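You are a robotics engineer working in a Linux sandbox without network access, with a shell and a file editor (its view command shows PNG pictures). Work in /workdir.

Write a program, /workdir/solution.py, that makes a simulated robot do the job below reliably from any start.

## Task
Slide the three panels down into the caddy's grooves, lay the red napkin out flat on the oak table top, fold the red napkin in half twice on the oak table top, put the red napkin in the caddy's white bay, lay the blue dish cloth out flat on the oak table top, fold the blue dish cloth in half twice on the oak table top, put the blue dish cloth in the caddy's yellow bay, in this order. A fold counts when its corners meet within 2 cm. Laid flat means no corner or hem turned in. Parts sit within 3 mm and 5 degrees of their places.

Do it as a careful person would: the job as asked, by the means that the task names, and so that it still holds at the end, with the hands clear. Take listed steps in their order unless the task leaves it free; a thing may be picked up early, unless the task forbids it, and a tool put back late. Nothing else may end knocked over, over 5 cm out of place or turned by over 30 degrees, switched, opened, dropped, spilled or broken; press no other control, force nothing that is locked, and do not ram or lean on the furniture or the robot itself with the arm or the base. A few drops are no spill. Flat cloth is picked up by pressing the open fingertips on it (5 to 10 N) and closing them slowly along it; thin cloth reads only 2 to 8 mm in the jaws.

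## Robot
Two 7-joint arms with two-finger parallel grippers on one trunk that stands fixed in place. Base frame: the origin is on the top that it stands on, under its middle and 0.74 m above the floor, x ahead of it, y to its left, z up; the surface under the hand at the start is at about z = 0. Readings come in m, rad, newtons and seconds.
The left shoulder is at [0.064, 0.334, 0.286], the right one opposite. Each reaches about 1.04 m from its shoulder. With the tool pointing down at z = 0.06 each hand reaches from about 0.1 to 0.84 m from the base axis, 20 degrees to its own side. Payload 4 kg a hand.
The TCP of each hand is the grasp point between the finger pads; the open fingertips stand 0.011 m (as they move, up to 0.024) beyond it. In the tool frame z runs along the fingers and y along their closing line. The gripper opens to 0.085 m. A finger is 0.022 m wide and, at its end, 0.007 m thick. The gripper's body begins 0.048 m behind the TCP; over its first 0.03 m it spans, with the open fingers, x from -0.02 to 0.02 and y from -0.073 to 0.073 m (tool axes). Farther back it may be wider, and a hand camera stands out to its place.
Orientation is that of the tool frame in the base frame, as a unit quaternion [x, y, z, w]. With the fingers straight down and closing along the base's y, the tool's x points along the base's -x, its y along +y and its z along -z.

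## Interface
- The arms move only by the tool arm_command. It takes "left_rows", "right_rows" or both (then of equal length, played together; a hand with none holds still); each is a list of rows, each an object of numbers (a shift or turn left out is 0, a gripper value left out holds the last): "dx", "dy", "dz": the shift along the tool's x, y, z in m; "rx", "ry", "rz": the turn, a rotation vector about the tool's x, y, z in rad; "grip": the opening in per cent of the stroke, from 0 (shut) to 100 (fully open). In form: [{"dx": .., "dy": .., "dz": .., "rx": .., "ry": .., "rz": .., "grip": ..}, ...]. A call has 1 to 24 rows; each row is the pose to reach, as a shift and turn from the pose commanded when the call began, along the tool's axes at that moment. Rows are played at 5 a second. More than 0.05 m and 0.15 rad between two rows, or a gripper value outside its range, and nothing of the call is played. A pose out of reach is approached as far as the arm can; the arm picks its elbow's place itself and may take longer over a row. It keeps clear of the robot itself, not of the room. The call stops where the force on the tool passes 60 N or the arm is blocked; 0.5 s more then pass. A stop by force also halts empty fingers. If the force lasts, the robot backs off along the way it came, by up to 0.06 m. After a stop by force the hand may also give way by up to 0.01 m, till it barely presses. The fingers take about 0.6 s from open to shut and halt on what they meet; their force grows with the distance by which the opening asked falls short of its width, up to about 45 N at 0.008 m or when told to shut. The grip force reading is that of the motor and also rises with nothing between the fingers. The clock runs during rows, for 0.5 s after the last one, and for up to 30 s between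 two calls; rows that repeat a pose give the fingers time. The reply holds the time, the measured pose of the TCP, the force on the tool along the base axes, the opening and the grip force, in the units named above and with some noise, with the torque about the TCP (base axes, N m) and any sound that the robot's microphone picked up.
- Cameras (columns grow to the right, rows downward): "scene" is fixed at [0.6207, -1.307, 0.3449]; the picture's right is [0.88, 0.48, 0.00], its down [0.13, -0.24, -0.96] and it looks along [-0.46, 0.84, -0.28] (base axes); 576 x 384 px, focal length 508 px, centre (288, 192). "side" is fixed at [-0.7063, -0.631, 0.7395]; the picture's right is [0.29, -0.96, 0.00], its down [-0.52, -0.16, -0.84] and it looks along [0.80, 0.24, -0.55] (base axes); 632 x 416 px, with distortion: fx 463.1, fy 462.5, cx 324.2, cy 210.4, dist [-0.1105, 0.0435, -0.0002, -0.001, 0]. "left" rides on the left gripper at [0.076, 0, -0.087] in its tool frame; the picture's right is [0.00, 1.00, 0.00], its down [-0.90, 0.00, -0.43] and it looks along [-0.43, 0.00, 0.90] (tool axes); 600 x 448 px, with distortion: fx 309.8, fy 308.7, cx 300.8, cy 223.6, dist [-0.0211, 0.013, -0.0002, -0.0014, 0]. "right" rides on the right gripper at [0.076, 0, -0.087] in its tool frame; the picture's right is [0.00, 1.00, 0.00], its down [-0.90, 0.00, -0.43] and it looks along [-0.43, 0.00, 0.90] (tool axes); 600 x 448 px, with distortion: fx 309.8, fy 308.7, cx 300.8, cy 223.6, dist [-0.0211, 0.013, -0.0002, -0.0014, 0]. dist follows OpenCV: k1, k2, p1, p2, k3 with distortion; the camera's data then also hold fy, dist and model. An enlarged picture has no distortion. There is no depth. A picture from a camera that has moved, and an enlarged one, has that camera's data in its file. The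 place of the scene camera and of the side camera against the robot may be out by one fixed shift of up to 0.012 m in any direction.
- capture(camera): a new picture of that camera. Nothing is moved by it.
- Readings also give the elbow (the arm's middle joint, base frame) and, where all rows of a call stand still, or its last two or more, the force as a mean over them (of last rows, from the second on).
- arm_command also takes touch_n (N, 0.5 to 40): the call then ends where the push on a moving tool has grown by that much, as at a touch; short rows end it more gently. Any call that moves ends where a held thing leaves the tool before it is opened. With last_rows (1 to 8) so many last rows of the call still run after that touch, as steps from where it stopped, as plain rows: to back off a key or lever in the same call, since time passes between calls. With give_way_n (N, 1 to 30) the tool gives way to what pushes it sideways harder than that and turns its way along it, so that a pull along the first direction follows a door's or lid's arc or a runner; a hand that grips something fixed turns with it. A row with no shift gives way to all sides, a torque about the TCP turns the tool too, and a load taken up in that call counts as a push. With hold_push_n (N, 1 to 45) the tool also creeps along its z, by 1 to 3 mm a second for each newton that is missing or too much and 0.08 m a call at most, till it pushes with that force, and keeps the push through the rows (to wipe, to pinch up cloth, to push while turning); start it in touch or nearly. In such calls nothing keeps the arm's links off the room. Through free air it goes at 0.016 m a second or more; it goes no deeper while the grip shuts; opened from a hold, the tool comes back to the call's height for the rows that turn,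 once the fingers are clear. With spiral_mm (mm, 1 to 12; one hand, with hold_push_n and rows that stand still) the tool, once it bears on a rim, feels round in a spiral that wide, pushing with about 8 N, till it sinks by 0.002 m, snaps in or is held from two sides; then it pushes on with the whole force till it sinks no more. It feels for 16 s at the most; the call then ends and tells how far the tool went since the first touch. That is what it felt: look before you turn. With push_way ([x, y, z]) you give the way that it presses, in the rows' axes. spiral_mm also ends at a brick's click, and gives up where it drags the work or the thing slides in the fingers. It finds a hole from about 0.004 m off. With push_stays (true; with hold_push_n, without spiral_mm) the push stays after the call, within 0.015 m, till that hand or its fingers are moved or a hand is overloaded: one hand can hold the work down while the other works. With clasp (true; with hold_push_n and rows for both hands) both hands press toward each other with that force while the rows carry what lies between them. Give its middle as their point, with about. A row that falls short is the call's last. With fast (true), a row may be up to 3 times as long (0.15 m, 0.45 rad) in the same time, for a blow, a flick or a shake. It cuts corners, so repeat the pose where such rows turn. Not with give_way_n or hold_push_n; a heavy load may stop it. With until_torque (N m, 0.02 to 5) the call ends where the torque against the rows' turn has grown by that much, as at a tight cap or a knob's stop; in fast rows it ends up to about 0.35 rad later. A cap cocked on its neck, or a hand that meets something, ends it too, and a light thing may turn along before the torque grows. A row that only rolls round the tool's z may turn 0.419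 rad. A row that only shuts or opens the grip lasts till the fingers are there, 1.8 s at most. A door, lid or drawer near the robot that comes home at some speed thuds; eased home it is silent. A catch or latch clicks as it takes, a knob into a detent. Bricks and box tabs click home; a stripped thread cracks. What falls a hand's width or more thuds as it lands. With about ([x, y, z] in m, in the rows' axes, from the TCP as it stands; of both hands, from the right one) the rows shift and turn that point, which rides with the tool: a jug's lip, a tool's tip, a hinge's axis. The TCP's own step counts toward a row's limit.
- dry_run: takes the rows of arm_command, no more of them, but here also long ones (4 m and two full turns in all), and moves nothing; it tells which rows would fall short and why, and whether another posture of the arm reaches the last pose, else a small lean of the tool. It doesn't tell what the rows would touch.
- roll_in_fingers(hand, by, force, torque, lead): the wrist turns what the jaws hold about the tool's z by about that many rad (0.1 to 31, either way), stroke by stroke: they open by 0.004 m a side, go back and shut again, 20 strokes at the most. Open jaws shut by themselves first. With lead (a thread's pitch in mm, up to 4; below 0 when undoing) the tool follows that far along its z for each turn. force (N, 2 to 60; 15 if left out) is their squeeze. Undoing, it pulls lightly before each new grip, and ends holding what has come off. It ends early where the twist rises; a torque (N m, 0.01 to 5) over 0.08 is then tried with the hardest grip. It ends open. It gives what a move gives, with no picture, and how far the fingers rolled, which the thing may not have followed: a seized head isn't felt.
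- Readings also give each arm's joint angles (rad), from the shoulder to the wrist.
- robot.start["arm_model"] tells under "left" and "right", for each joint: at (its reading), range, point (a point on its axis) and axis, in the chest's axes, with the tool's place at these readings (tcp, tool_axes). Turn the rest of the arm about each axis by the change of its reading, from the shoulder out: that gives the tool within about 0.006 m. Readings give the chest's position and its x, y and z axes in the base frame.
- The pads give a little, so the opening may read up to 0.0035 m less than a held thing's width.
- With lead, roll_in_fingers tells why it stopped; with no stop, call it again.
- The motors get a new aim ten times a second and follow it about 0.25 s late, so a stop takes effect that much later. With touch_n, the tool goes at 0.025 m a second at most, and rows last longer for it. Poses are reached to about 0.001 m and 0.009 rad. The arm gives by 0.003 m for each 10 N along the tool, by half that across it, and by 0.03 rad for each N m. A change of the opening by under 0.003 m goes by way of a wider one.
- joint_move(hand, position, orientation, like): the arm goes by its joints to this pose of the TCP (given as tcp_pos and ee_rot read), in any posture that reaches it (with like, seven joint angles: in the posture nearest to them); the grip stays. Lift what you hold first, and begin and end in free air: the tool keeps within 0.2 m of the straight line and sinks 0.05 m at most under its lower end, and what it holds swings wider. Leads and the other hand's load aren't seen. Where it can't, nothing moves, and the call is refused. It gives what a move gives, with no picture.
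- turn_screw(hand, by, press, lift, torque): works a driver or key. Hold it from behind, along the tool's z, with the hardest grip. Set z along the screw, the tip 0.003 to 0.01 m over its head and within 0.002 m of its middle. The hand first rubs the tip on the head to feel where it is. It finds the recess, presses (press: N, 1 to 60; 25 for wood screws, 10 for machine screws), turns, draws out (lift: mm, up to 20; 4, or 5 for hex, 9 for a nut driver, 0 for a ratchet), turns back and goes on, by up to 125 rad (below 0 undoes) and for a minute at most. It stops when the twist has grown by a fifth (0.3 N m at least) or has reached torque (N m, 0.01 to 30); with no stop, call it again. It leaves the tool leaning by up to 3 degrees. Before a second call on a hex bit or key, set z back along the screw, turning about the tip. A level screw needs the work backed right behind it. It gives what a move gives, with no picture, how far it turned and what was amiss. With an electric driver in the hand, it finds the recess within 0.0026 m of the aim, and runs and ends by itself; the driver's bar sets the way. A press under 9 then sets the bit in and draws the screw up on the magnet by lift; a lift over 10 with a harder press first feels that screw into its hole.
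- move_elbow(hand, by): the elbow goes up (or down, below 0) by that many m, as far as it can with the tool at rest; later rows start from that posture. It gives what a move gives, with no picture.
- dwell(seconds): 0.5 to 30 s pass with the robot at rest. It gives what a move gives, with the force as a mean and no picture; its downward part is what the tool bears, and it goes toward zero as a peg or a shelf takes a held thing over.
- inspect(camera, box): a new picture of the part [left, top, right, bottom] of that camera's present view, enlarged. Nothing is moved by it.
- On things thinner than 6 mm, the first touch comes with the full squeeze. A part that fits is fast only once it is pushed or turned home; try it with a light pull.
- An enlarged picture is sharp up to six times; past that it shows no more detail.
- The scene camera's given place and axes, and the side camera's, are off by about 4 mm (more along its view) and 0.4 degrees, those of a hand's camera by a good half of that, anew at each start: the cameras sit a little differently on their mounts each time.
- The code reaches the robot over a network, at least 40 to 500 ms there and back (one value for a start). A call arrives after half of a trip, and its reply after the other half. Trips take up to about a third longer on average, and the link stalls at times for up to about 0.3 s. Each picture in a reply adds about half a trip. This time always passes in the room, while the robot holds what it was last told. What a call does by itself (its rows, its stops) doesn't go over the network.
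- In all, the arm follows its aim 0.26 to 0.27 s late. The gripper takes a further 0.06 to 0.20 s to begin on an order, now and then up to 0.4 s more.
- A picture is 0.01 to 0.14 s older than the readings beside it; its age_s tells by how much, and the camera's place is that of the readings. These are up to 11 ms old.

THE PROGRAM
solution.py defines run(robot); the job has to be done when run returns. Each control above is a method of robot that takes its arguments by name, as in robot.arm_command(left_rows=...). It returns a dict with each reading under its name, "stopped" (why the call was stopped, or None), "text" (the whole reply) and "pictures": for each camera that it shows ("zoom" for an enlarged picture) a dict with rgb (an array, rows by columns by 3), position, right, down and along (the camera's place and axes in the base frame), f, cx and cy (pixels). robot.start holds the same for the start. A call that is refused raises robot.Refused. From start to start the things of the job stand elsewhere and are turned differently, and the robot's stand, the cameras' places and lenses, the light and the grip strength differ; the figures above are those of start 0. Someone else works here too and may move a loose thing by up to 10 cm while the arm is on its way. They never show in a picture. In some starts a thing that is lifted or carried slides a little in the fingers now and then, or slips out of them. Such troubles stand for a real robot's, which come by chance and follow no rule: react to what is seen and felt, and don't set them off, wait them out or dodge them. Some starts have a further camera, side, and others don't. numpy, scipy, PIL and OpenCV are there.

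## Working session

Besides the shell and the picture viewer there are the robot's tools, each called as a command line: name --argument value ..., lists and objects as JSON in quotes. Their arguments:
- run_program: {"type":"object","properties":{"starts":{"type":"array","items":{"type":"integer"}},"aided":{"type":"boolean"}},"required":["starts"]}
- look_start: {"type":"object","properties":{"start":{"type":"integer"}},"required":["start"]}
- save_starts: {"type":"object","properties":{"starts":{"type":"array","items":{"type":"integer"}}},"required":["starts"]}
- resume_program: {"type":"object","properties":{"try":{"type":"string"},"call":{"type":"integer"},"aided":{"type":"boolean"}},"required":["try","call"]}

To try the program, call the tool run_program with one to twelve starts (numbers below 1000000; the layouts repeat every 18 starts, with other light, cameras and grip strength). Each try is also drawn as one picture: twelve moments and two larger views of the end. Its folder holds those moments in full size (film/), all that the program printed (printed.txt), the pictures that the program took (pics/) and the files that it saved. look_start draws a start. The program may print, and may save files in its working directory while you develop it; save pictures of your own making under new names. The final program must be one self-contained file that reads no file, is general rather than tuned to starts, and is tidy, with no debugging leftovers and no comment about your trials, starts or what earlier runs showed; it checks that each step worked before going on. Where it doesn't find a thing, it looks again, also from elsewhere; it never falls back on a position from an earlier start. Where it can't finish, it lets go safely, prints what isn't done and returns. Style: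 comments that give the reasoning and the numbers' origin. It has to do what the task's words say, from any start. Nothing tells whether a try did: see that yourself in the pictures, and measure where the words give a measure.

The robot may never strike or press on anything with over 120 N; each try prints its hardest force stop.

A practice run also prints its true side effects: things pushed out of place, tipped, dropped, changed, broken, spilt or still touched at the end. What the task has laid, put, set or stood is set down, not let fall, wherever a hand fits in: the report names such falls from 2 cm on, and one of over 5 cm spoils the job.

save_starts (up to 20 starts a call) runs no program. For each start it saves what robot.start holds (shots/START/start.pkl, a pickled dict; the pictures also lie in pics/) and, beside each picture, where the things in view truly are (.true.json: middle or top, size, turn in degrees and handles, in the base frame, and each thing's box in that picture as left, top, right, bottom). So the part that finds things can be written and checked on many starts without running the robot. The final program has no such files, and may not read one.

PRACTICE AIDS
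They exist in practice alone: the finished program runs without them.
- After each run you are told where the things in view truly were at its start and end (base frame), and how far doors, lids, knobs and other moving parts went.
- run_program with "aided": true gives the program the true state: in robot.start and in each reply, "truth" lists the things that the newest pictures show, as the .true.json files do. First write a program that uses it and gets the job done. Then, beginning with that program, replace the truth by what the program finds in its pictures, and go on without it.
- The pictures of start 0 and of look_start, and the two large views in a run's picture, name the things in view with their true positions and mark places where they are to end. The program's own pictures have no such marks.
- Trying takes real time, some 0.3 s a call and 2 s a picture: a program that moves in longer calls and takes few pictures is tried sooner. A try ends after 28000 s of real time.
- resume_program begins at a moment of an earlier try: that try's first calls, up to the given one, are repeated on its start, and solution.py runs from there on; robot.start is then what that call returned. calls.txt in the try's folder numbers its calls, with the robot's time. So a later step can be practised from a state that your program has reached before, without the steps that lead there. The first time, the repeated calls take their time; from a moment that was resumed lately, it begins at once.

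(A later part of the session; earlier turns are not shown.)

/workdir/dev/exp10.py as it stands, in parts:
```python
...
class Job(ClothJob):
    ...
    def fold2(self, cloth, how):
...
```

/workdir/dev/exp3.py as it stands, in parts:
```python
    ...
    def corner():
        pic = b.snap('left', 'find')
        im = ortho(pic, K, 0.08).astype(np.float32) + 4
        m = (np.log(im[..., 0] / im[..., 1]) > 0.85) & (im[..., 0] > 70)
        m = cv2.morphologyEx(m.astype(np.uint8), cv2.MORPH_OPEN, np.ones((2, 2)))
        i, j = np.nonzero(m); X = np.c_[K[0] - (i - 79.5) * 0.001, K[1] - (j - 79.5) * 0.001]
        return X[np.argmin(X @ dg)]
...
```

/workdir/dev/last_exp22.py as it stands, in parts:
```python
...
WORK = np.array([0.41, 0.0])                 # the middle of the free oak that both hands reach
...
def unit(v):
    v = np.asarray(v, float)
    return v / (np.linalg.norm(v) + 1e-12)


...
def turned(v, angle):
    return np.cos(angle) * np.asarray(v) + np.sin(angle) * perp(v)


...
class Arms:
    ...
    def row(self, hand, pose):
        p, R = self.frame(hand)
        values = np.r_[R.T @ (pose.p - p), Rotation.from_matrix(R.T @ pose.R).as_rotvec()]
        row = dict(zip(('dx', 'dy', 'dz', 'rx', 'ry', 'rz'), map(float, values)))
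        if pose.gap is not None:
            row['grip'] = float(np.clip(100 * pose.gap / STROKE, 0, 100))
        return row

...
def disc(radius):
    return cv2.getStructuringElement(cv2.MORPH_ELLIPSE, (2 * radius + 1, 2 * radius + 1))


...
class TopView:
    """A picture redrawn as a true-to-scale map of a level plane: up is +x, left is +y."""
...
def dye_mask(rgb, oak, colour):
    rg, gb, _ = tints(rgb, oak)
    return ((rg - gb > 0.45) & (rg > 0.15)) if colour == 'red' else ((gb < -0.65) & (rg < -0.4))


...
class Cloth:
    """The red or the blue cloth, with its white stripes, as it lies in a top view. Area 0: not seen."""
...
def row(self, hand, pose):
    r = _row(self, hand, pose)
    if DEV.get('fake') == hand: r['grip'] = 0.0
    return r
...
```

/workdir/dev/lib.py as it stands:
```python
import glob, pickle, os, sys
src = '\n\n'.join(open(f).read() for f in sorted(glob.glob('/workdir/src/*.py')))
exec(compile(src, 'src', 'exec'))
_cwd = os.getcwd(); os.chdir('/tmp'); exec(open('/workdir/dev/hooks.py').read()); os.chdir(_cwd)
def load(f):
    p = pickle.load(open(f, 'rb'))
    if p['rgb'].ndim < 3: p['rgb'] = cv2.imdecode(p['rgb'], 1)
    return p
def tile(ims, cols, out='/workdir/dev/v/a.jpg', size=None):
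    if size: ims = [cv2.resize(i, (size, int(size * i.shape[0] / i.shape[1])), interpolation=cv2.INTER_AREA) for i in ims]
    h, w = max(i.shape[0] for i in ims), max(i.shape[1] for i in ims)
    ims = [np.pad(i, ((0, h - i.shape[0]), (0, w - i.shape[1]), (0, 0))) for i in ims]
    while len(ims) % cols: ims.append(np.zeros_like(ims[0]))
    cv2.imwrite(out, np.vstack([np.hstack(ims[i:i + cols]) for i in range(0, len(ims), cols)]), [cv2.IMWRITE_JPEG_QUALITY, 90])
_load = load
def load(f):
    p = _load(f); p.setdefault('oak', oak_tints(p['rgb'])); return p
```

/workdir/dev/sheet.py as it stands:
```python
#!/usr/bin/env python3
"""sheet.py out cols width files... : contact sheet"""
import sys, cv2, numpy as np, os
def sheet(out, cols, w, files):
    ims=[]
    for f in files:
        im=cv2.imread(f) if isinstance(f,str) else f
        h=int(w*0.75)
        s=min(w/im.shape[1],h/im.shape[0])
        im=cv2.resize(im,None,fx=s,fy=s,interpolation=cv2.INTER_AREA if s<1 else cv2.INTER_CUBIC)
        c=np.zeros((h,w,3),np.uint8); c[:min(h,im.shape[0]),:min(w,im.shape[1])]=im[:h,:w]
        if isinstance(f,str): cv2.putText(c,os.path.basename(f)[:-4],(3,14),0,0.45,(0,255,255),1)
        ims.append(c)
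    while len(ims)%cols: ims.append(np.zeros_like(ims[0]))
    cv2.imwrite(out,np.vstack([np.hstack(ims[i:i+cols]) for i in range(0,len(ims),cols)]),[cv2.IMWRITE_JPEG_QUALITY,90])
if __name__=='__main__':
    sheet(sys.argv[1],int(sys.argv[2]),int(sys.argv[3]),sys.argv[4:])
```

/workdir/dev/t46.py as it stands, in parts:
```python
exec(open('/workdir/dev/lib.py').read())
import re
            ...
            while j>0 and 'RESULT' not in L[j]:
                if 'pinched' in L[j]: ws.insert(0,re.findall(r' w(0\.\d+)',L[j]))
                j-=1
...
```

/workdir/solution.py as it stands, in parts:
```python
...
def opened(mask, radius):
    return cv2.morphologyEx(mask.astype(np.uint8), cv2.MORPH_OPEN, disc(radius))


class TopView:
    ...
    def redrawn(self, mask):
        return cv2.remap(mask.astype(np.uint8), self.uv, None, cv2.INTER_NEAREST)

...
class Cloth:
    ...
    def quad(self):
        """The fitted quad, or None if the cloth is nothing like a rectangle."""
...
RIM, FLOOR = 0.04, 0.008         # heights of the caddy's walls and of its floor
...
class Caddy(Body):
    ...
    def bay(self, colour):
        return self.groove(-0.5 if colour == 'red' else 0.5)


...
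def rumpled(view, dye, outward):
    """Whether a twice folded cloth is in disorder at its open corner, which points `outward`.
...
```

```bash
cd /workdir; for s in $(seq 120 131); do echo == $s; grep 'VARIANT\|RESULT.*\(fold\|moved\)\|TROUBLE\|GIVEUP\|Trace' runs/028_start$s/log.txt | grep -v 'spread\|flip\|drag\|plough\|draw\|hems\|_red folds' | sed 's/^#[0-9]* t=//; s/RESULT //; s/folds /f/' | grep -v VARIANT | cut -c1-110; done
```

```text
== 120
102 TROUBLE a pinch missed
245 010_redfold1 f1 A382 s 278 139 276 135 m 1 11 -3 1 b 7 14 6 9 g2
293 014_redfold2 f2 A192 s 136 135 141 139 m 3 0 1 2 b 10 11 7 7 g2
339 018_redmovedV0 f2 A200 s 152 134 137 147 m 7 11 2 8 b 11 26 6 7 g2
404 021_redmovedV1 f2 A213 s 160 138 144 148 m 4 9 3 15 b 11 9 10 12 g2
450 024_redmovedV2 f2 A219 s 162 142 155 135 m 4 6 6 4 b 10 15 6 11 g6
492 027_redmovedV3 f-1 A227 s 183 135 156 131 m 5 6 4 2 b 11 12 10 13 g8
524 GIVEUP time
== 121
76 TROUBLE a pinch missed
161 010_redfold1 f1 A382 s 275 138 277 137 m -1 7 1 2 b 11 12 9 10 g2
202 014_redfold2 f2 A192 s 139 130 137 148 m 2 2 -1 11 b 10 6 7 9 g2
240 018_redmovedV2 f2 A190 s 140 137 134 139 m 1 4 7 2 b 8 9 7 9 g3
280 021_redmovedV3 f2 A189 s 139 136 136 139 m 0 5 4 4 b 7 9 6 10 g2
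321 024_redmovedV4 f2 A194 s 141 142 140 137 m 3 7 10 1 b 7 9 8 9 g4
363 027_redmovedV0 f2 A192 s 139 141 141 136 m 3 4 15 0 b 9 10 9 10 g2
410 030_redmovedV1 f2 A191 s 140 141 140 135 m 3 6 12 0 b 11 9 13 10 g3
460 033_redmovedV2 f2 A201 s 141 131 142 164 m 16 1 8 15 b 28 14 7 16 g4
460 GIVEUP time
== 122
278 TROUBLE a pinch missed
434 017_redfold1 f1 A378 s 274 136 276 137 m 6 2 2 2 b 10 8 8 9 g1
470 021_redfold2 f-1 A189 
609 GIVEUP time
== 123
125 009_redfold1 f1 A382 s 274 138 277 137 m 3 5 1 1 b 9 12 8 9 g2
179 013_redfold2 f2 A176 s 147 117 126 148 m 8 5 5 3 b 8 11 14 9 g6
226 017_redmovedV2 f2 A190 s 151 127 145 136 m 7 -1 15 6 b 7 9 16 10 g3
268 020_redmovedV3 f-1 A171 s 140 108 138 144 m -1 3 5 13 b 7 11 23 9 g5
476 027_redfold1 f1 A380 s 272 137 280 138 m 1 8 2 4 b 5 10 8 9 g3
536 031_redfold2 f2 A189 s 139 130 137 145 m 11 4 -1 5 b 23 12 8 9 g2
536 GIVEUP time
== 124
132 TROUBLE a pinch missed
369 015_redfold1 f1 A380 s 274 136 277 138 m 6 8 2 2 b 9 12 9 11 g3
419 019_redfold2 f2 A191 s 135 135 141 139 m 5 -0 1 4 b 8 12 7 11 g1
467 023_redmovedV0 f2 A193 s 139 128 141 157 m 15 1 2 15 b 7 14 8 37 g6
523 026_redmovedV1 f2 A190 s 138 133 139 141 m 8 4 4 4 b 10 16 9 7 g3
570 029_redmovedV2 f-1 A161 s 99 138 139 137 m 5 -3 18 4 b 9 19 16 8 g6
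570 GIVEUP time
== 125
227 012_redfold1 f1 A384 s 279 137 276 139 m 4 7 1 2 b 8 9 9 9 g2
272 016_redfold2 f2 A191 s 136 135 140 139 m 6 1 2 3 b 10 14 8 10 g3
310 020_redmovedV4 f2 A192 s 141 135 139 138 m 6 6 2 3 b 9 14 8 10 g3
353 023_redmovedV0 f2 A190 s 138 133 138 141 m 9 3 2 3 b 12 13 8 8 g2
396 026_redmovedV1 f2 A195 s 145 132 139 145 m 9 5 5 5 b 10 16 10 9 g2
438 029_redmovedV2 f-1 A198 
447 TROUBLE a pinch missed
484 GIVEUP time
== 126
184 010_redfold1 f1 A368 s 274 134 271 138 m 1 6 13 2 b 13 11 14 10 g2
235 014_redfold2 f2 A195 s 144 138 139 135 m 7 2 1 2 b 15 13 6 10 g2
274 018_redmovedV1 f2 A188 s 141 130 137 139 m 4 1 -0 4 b 8 9 6 9 g2
326 021_redmovedV2 f2 A188 s 145 134 134 135 m 4 6 -0 8 b 11 17 6 11 g2
366 024_redmovedV3 f2 A189 s 143 129 139 144 m 6 1 2 16 b 9 15 10 10 g2
408 027_redmovedV4 f2 A196 s 140 128 155 152 m 5 4 4 29 b 10 17 10 11 g2
453 030_redmovedV0 f-1 A207 
453 GIVEUP time
== 127
198 011_redfold1 f1 A377 s 272 134 276 138 m 6 6 -2 -0 b 12 12 7 7 g1
251 015_redfold2 f2 A192 s 135 141 142 135 m 4 5 3 2 b 10 14 7 8 g1
300 019_redmovedV2 f2 A189 s 136 136 139 138 m 4 3 1 4 b 10 10 5 8 g2
340 022_redmovedV3 f2 A188 s 139 132 140 140 m 10 6 2 4 b 15 14 5 8 g1
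378 025_redmovedV4 f-1 A163 
526 GIVEUP time
== 128
142 009_redfold1 f1 A383 s 278 139 275 137 m 4 7 -1 2 b 12 14 7 11 g2
187 013_redfold2 f-1 A203 s 147 140 131 174 m 26 7 11 6 b 9 9 19 8 g5
394 021_redfold1 f1 A379 s 274 138 275 137 m 6 9 0 1 b 14 10 6 11 g2
442 025_redfold2 f2 A186 s 137 132 137 139 m 1 3 10 5 b 7 11 18 10 g2
488 029_redmovedV2 f2 A183 s 139 127 135 143 m 7 2 11 6 b 16 12 18 10 g6
532 032_redmovedV3 f2 A186 s 138 134 133 146 m 7 3 13 8 b 10 15 14 16 g3
532 GIVEUP time
== 129
209 010_redfold1 f1 A381 s 274 139 278 136 m 9 1 3 3 b 10 12 8 9 g2
254 014_redfold2 f2 A193 s 137 135 140 140 m 6 3 1 3 b 8 13 7 9 g1
302 018_redmovedV0 f2 A190 s 136 133 136 152 m 16 2 3 6 b 12 6 8 10 g3
359 021_redmovedV1 f2 A191 s 141 134 132 148 m 9 5 6 3 b 10 12 10 10 g2
406 024_redmovedV2 f2 A199 s 138 134 148 158 m 6 2 3 24 b 10 14 9 8 g2
453 027_redmovedV3 f2 A214 s 150 141 151 162 m 7 8 12 24 b 7 9 8 9 g9
496 030_redmovedV4 f2 A216 s 155 145 148 154 m 6 12 13 18 b 7 18 9 11 g16
496 GIVEUP time
== 130
118 009_redfold1 f1 A380 s 275 137 274 140 m 5 10 -0 2 b 7 11 8 10 g2
163 013_redfold2 f2 A178 s 119 133 141 139 m 0 0 3 5 b 8 11 7 9 g4
211 017_redmovedV2 f-1 A148 
535 TROUBLE a pinch missed
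587 GIVEUP time
== 131
118 TROUBLE a pinch missed
567 020_redfold1 f1 A385 s 285 133 277 140 m 4 10 -1 0 b 10 11 7 11 g2
616 024_redfold2 f2 A186 s 127 131 141 143 m 2 -5 3 4 b 8 12 8 9 g2
660 028_redmovedV2 f2 A188 s 133 135 141 139 m 2 2 7 1 b 7 10 8 9 g2
660 GIVEUP time
```

```bash
cd /workdir; cat > dev/t48.py <<'E'
exec(open('/workdir/dev/lib.py').read())
import re
rows=[]
for s in sys.argv[1:]:
    d='/workdir/runs/028_start'+s; L=open(d+'/log.txt').read().splitlines(); row=[]
    fs=[f for f in sorted(glob.glob(d+'/p*.pkl')) if 'fold2' in f or 'moved' in f]
    for f in fs:
        k=os.path.basename(f)[1:4]; i=[j for j,l in enumerate(L) if 'RESULT %s_'%k in l]
        ws=[]
        if i:
            j=i[0]-1
            while j>0 and 'RESULT' not in L[j]:
                if 'pinched' in L[j] or 'taken' in L[j]: ws.insert(0,re.findall(r' w(0\.\d+)',L[j]))
                j-=1
        p=load(f); cl=Cloth(TopView(p,WORK,0.27),'red')
        v=TopView(p,cl.centre,0.095,0.002,0.0007); im=v.rgb.astype(np.float32); m=np.median(im.max(2)[dye_mask(v.rgb,p['oak'],'red')])
        im=np.clip((im/m)**1.4*180,0,255).astype(np.uint8)[:,:,::-1].copy()
        t='%s %s L%s R%s'%(s,f[-6:-4],'%.1f'%(1e3*float(ws[0][0])) if ws else '', '>'.join('%.1f'%(1e3*float(x[1])) for x in ws[1:] if float(x[1])<0.05))
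        for c,w in (((0,0,0),4),((0,255,255),2)): cv2.putText(im,t,(3,18),0,0.6,c,w)
        row.append(im)
    rows+=row[:7]+[np.zeros_like(row[0])]*(7-len(row[:7]))
tile(rows,7)
E
python3 dev/t48.py 120 121 124 125 126 129
```

```text
(no output)
```

View /workdir/dev/v/a.jpg

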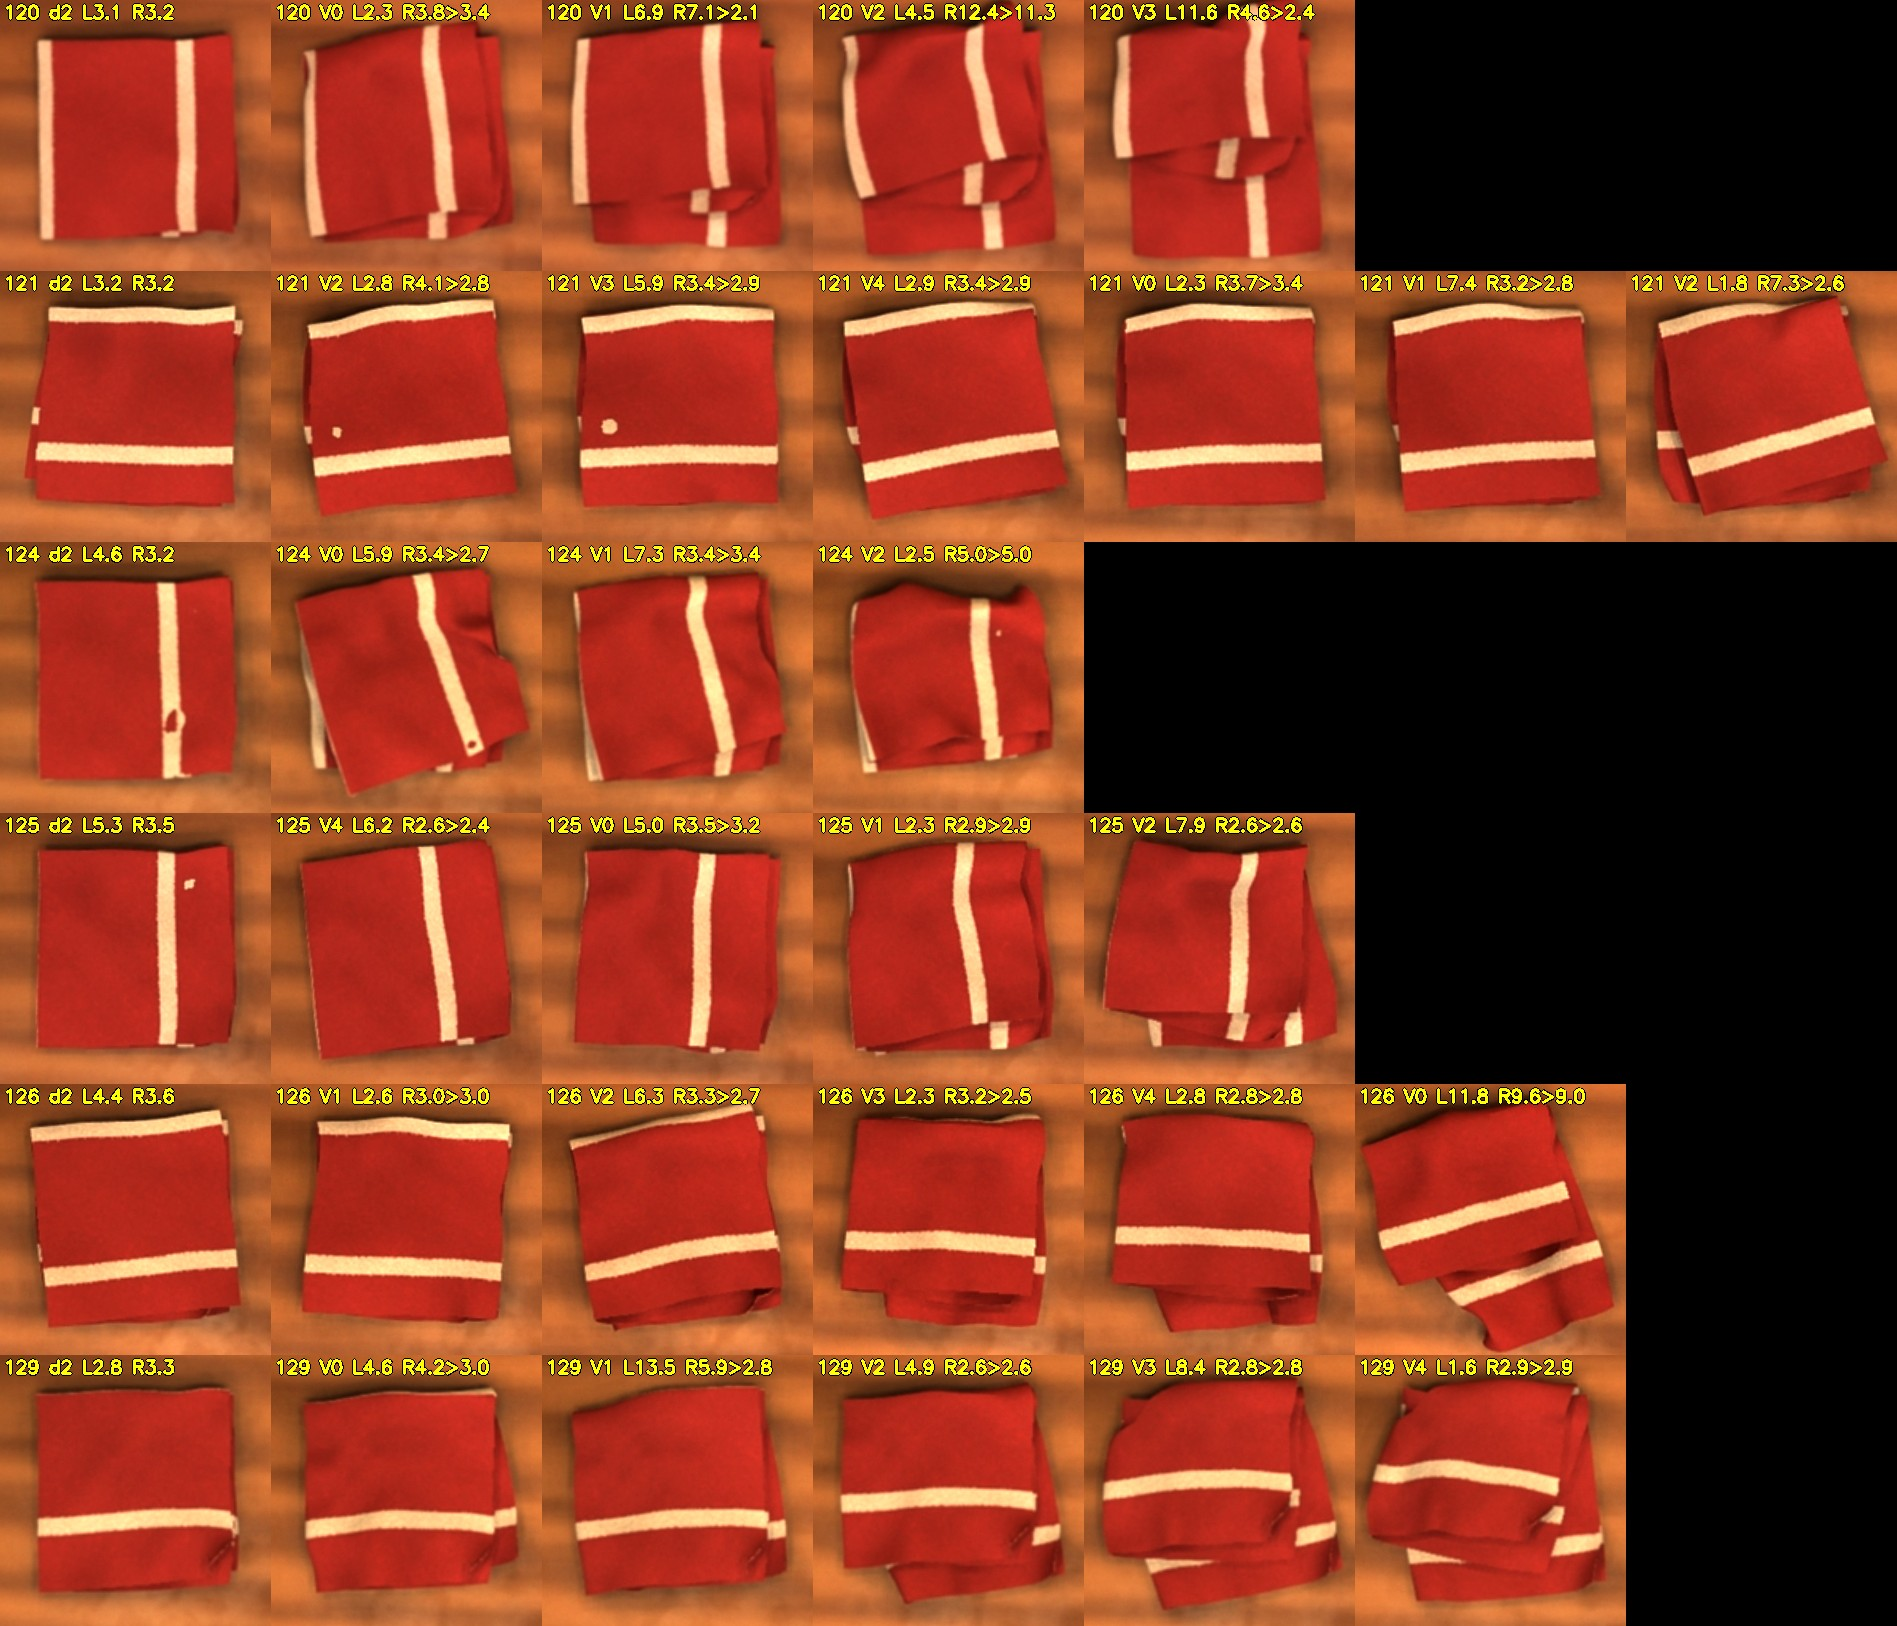

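```bash
cd /workdir; python3 dev/t48.py 122 123 127 128 130 131; cp dev/v/a.jpg dev/v/b.jpg; python3 dev/sheet.py dev/v/a.jpg 6 320 $(ls runs/028_start*/x*zraisedV0.jpg) $(ls runs/028_start*/x*zraisedV1.jpg) $(ls runs/028_start*/x*zraisedV4.jpg); ls runs/028_start*/x*zraisedV[014].jpg | sed 's/runs.028_start//' | tr '\n' ' '
```

```text
120/x016_zraisedV0.jpg 120/x019_zraisedV1.jpg 121/x022_zraisedV4.jpg 121/x025_zraisedV0.jpg 121/x028_zraisedV1.jpg 124/x021_zraisedV0.jpg 124/x024_zraisedV1.jpg 125/x018_zraisedV4.jpg 125/x021_zraisedV0.jpg 125/x024_zraisedV1.jpg 126/x016_zraisedV1.jpg 126/x025_zraisedV4.jpg 126/x028_zraisedV0.jpg 127/x023_zraisedV4.jpg 129/x016_zraisedV0.jpg 129/x019_zraisedV1.jpg 129/x028_zraisedV4.jpg 
```

View /workdir/dev/v/b.jpg

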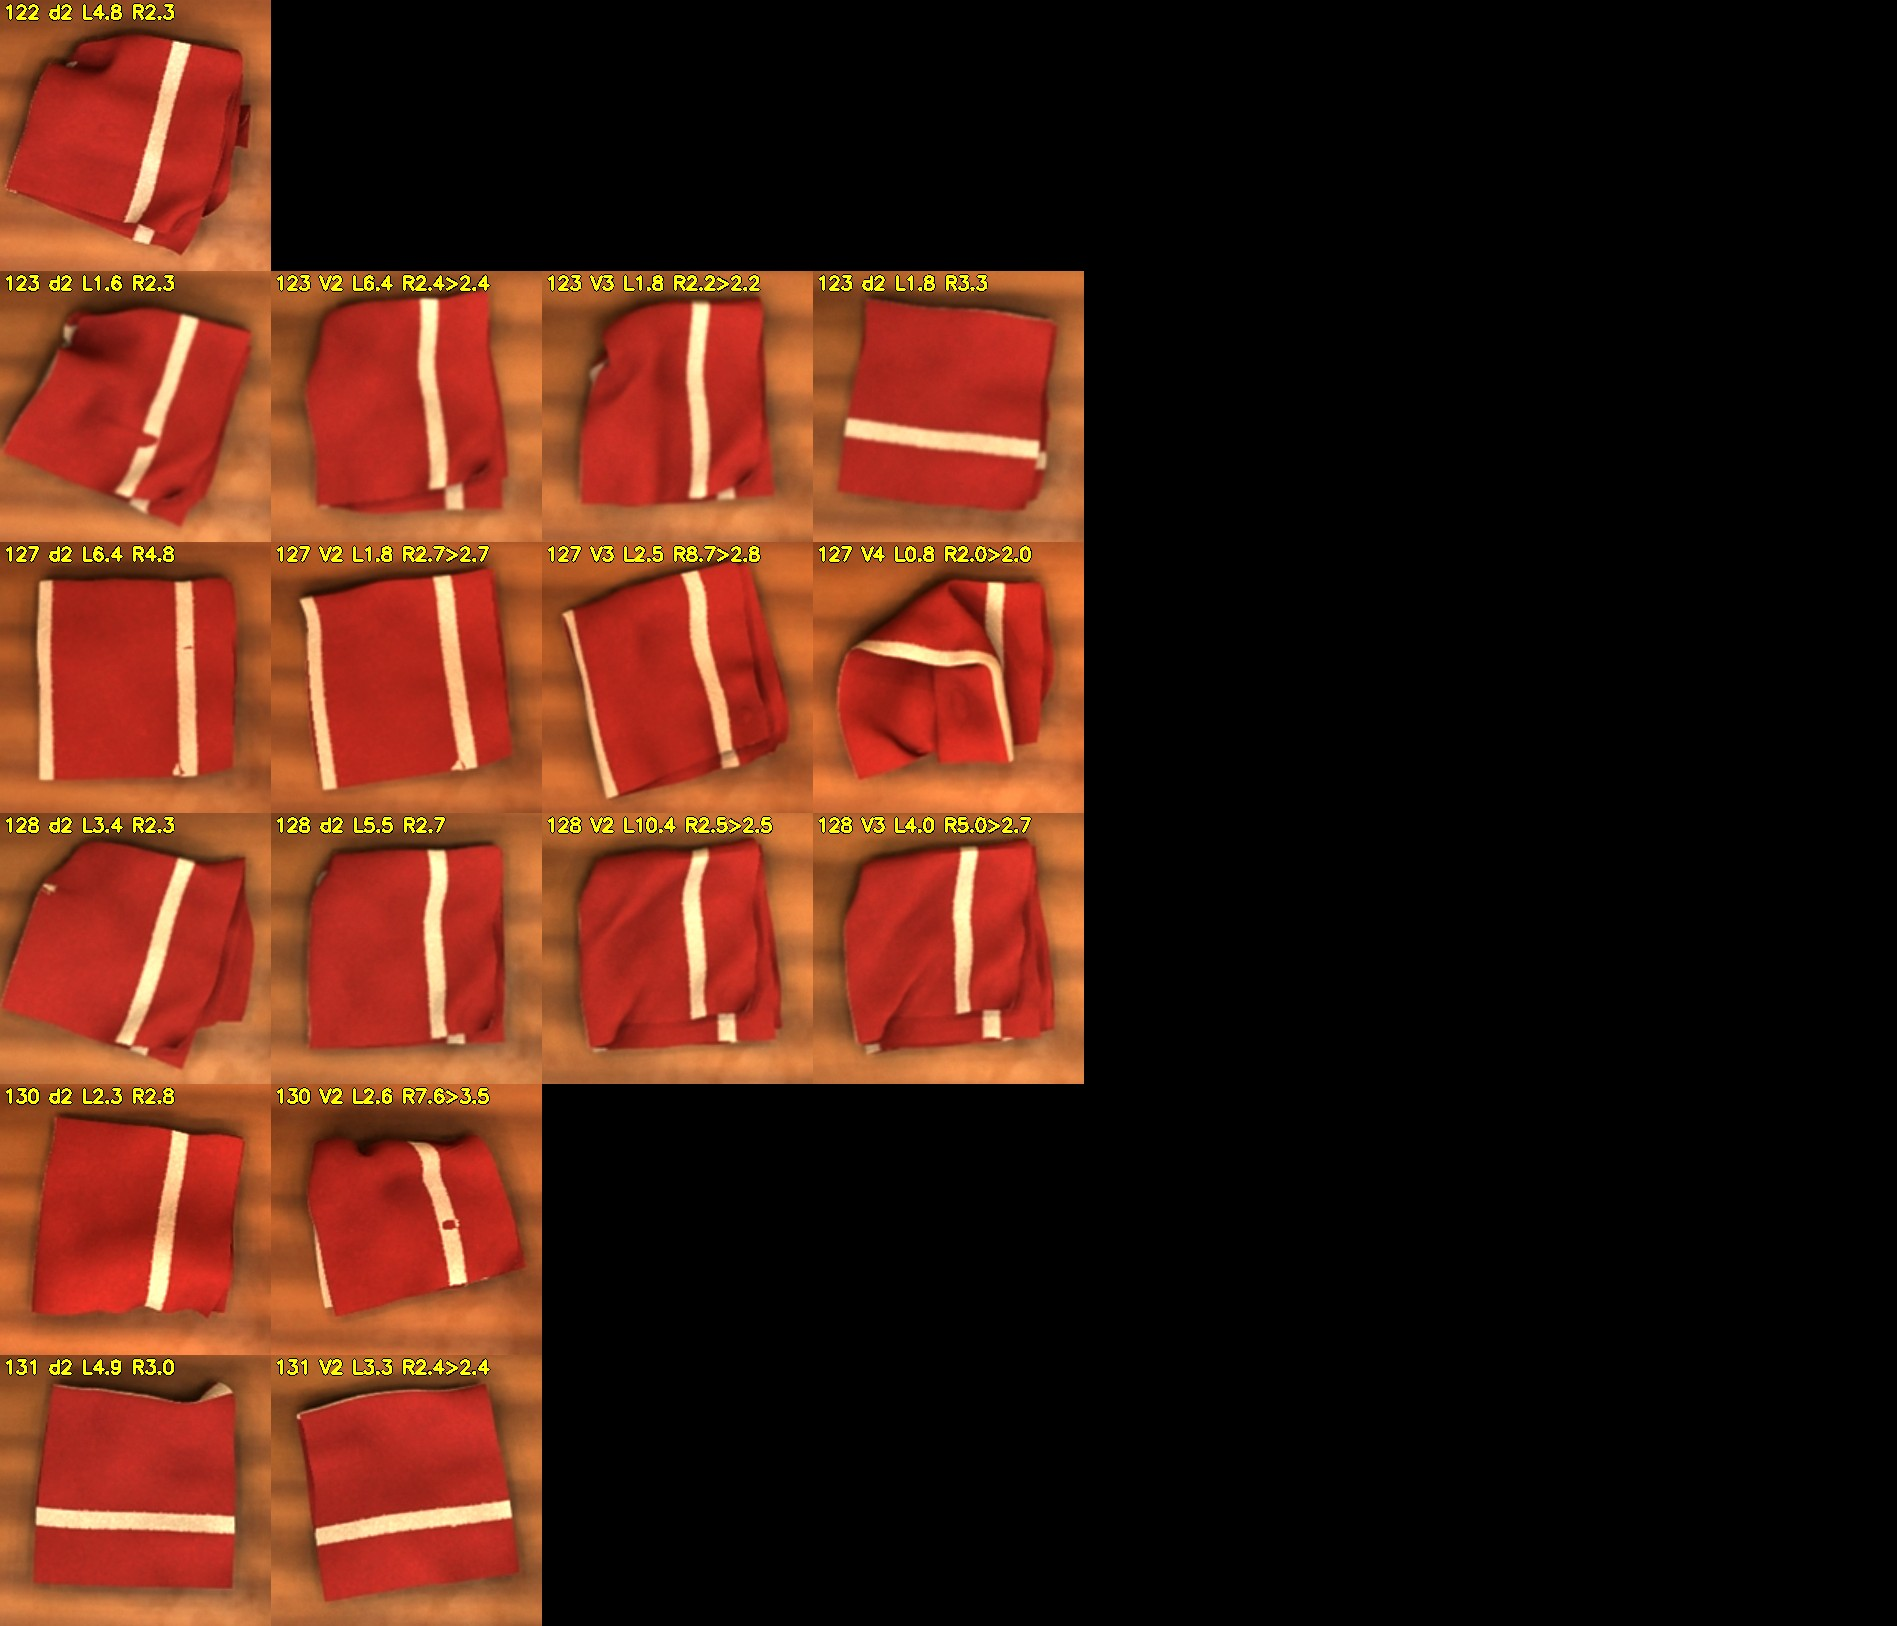

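View /workdir/dev/v/a.jpg

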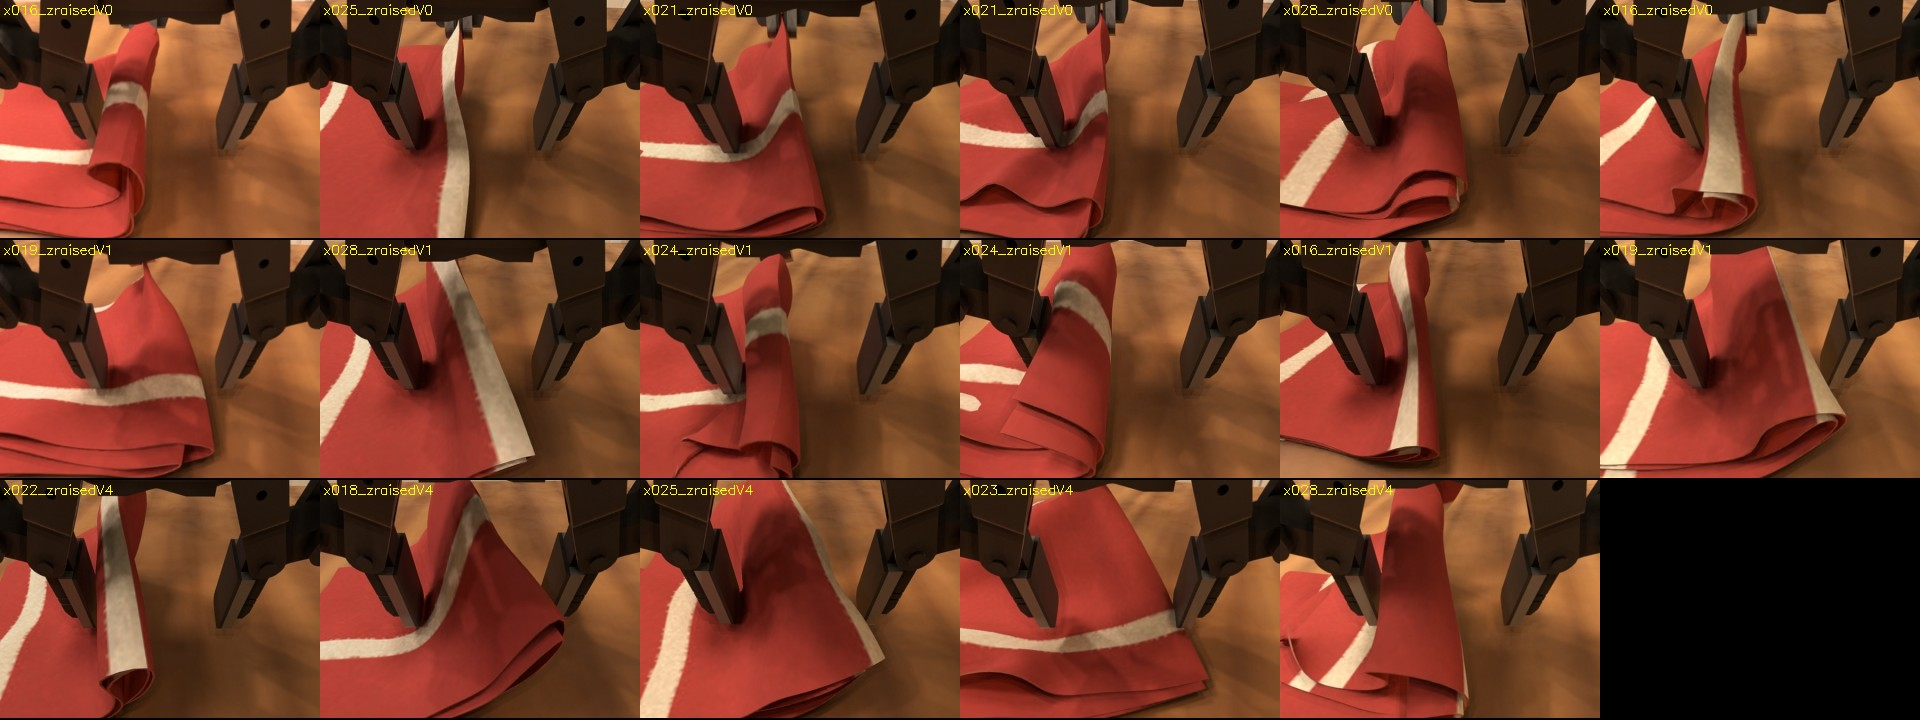

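```bash
cd /workdir
cat dev/lib.py | head -30; cat > dev/t49.py <<'E'
exec(open('/workdir/dev/lib.py').read())
import pickle
fs=sorted(glob.glob('/workdir/runs/02[3678]_start*/p*fold2.pkl')+glob.glob('/workdir/runs/02[467]_start*/p*bay.pkl')+glob.glob('/workdir/runs/028_start*/p*moved*.pkl'))
out=[]; seen=set()
for f in fs:
    p=load(f); col='red' if 'red' in os.path.basename(f) else 'blue'
    if 'bay' in f:
        view=TopView(p,p['position'][:2],0.16,FLOOR+0.005); d=np.array([-1,1])
        dye=opened(view.redrawn(dye_mask(p['rgb'],p['oak'],col)),2)
        if dye.sum()<8000: continue
        key=(f[:30],col,tuple(np.round(np.argwhere(dye).mean(0)/3)))
        if key in seen: continue
        seen.add(key)
    else:
        cl=Cloth(TopView(p,WORK,0.27),col)
        if not cl.area or cl.quad() is None or cl.quad().sides.max()>0.156 or cl.quad().sides.min()<0.12: continue
        view,dye,d=cl.view,cl.dye,-X-Y
    out.append(dict(f=f,col=col,d=d,rgb=view.rgb,dye=dye,centre=view.centre,size=view.size,old=rumpled(view,dye,d)))
pickle.dump(out,open('/tmp/packets.pkl','wb')); print(len(out), sum(o['old'] for o in out))
E
python3 dev/t49.py
```

```text
import glob, pickle, os, sys
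src = '\n\n'.join(open(f).read() for f in sorted(glob.glob('/workdir/src/*.py')))
exec(compile(src, 'src', 'exec'))
_cwd = os.getcwd(); os.chdir('/tmp'); exec(open('/workdir/dev/hooks.py').read()); os.chdir(_cwd)
def load(f):
    p = pickle.load(open(f, 'rb'))
    if p['rgb'].ndim < 3: p['rgb'] = cv2.imdecode(p['rgb'], 1)
    return p
def tile(ims, cols, out='/workdir/dev/v/a.jpg', size=None):
    if size: ims = [cv2.resize(i, (size, int(size * i.shape[0] / i.shape[1])), interpolation=cv2.INTER_AREA) for i in ims]
    h, w = max(i.shape[0] for i in ims), max(i.shape[1] for i in ims)
    ims = [np.pad(i, ((0, h - i.shape[0]), (0, w - i.shape[1]), (0, 0))) for i in ims]
    while len(ims) % cols: ims.append(np.zeros_like(ims[0]))
    cv2.imwrite(out, np.vstack([np.hstack(ims[i:i + cols]) for i in range(0, len(ims), cols)]), [cv2.IMWRITE_JPEG_QUALITY, 90])
_load = load
def load(f):
    p = _load(f); p.setdefault('oak', oak_tints(p['rgb'])); return p
108 21
```

```bash
cd /workdir; cat > dev/t50.py <<'E'
exec(open('/workdir/dev/lib.py').read())
P=pickle.load(open('/tmp/packets.pkl','rb'))
def edges(rgb,dye,outward,deep=17):
    pixels=np.argwhere(dye)[:,::-1].astype(np.int32)
    box=cv2.boxPoints(cv2.minAreaRect(pixels)); i=np.argmax(-box[:,::-1]@outward)
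    best=(0,None,None)
    shade=np.log(rgb.max(2).astype(np.float32)+8)
    plain=cv2.erode(dye,disc(3)).astype(np.float32)
    rows,cols=np.mgrid[:dye.shape[0],:dye.shape[1]]; xy=np.dstack([cols,rows])-box[i]
    v,u=np.mgrid[-15:16,-15:16]; R=np.zeros(dye.shape,np.float32)
    for along,inward in ((unit(box[i-1]-box[i]),unit(box[(i+1)%4]-box[i])),(unit(box[(i+1)%4]-box[i]),unit(box[i-1]-box[i]))):
        zone=(xy@inward>deep)&(xy@inward<65)&(xy@along>8)&(xy@along<110)
        for turn in np.arange(-3,4)*0.12:
            a=turned(along,turn); s=u*a[0]+v*a[1]; t=-u*a[1]+v*a[0]
            g=lambda w:np.exp(-s**2/(2*7**2))*t/w**2*np.exp(-t**2/(2*w**2))/w/(2*np.pi*7)
            k=(g(1.0)-g(2.5)).astype(np.float32); k-=k.mean()
            w=np.abs(k)/np.abs(k).sum()
            r=np.abs(cv2.filter2D(shade,-1,k))*(cv2.filter2D(plain,-1,w)>0.985)*zone
            R=np.maximum(R,r)
    return R
out=[]
for o in P:
    R=edges(o['rgb'],o['dye'],o['d']); sc=np.sort(R.ravel())[-15]
    c=np.argwhere(o['dye']).mean(0).astype(int); im=o['rgb'].astype(np.float32); m=np.median(im.max(2)[o['dye']>0])
    im=np.clip((im/m)**1.4*180,0,255).astype(np.uint8)[:,:,::-1].copy()
    y,x=np.unravel_index(R.argmax(),R.shape); cv2.circle(im,(int(x),int(y)),9,(0,255,0),1)
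    im=cv2.resize(np.pad(im,((90,90),(90,90),(0,0)))[c[0]:c[0]+180,c[1]:c[1]+180],(245,245),interpolation=cv2.INTER_CUBIC)
    if 'bay' in o['f']: im=np.ascontiguousarray(np.rot90(im,1))
    t='%s:%s %.1f %s'%(o['f'][23:26].strip('/'),os.path.basename(o['f'])[1:4],sc*1e3,'R' if o['old'] else '')
    for cc,w in (((0,0,0),4),((0,255,255),2)): cv2.putText(im,t,(3,16),0,0.55,cc,w)
    cv2.line(im,(8,238),(35,238),(0,255,255),2)
    out.append((sc,im))
out.sort(key=lambda o:-o[0]); print([round(o[0]*1e3,1) for o in out])
tile([o[1] for o in out[:56]],8); tile([o[1] for o in out[56:]],9,'/workdir/dev/v/b.jpg',200)
E
time python3 dev/t50.py
```

```text
[np.float32(66.6), np.float32(53.4), np.float32(52.1), np.float32(47.0), np.float32(46.7), np.float32(46.7), np.float32(45.1), np.float32(34.6), np.float32(33.5), np.float32(31.9), np.float32(30.4), np.float32(30.0), np.float32(28.9), np.float32(27.4), np.float32(26.6), np.float32(26.6), np.float32(26.4), np.float32(24.4), np.float32(23.0), np.float32(22.3), np.float32(16.0), np.float32(12.8), np.float32(11.9), np.float32(10.7), np.float32(10.3), np.float32(9.6), np.float32(9.5), np.float32(7.9), np.float32(7.4), np.float32(7.3), np.float32(7.1), np.float32(7.0), np.float32(6.9), np.float32(6.8), np.float32(6.7), np.float32(6.1), np.float32(6.1), np.float32(5.9), np.float32(5.7), np.float32(5.5), np.float32(5.5), np.float32(5.5), np.float32(5.4), np.float32(5.4), np.float32(5.3), np.float32(5.1), np.float32(5.0), np.float32(4.9), np.float32(4.8), np.float32(4.8), np.float32(4.8), np.float32(4.7), np.float32(4.7), np.float32(4.6), np.float32(4.5), np.float32(4.5), np.float32(4.4), np.float32(4.4), np.float32(4.3), np.float32(4.2), np.float32(4.2), np.float32(4.2), np.float32(4.1), np.float32(4.1), np.float32(4.0), np.float32(4.0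), np.float32(4.0), np.float32(3.8), np.float32(3.8), np.float32(3.8), np.float32(3.7), np.float32(3.7), np.float32(3.7), np.float32(3.7), np.float32(3.6), np.float32(3.6), np.float32(3.6), np.float32(3.5), np.float32(3.5), np.float32(3.5), np.float32(3.5), np.float32(3.5), np.float32(3.5), np.float32(3.4), np.float32(3.4), np.float32(3.4), np.float32(3.4), np.float32(3.4), np.float32(3.4), np.float32(3.4), np.float32(3.3), np.float32(3.3), np.float32(3.3), np.float32(3.2), np.float32(3.2), np.float32(3.2), np.float32(3.2), np.float32(3.2), np.float32(3.1), np.float32(3.1), np.float32(3.1), np.float32(3.0), np.float32(2.9), np.float32(2.8), np.float32(2.8), np.float32(2.8), np.float32(2.5), np.float32(2.2)]
real	0m30.125s
user	0m30.026s
sys	0m0.240s
```

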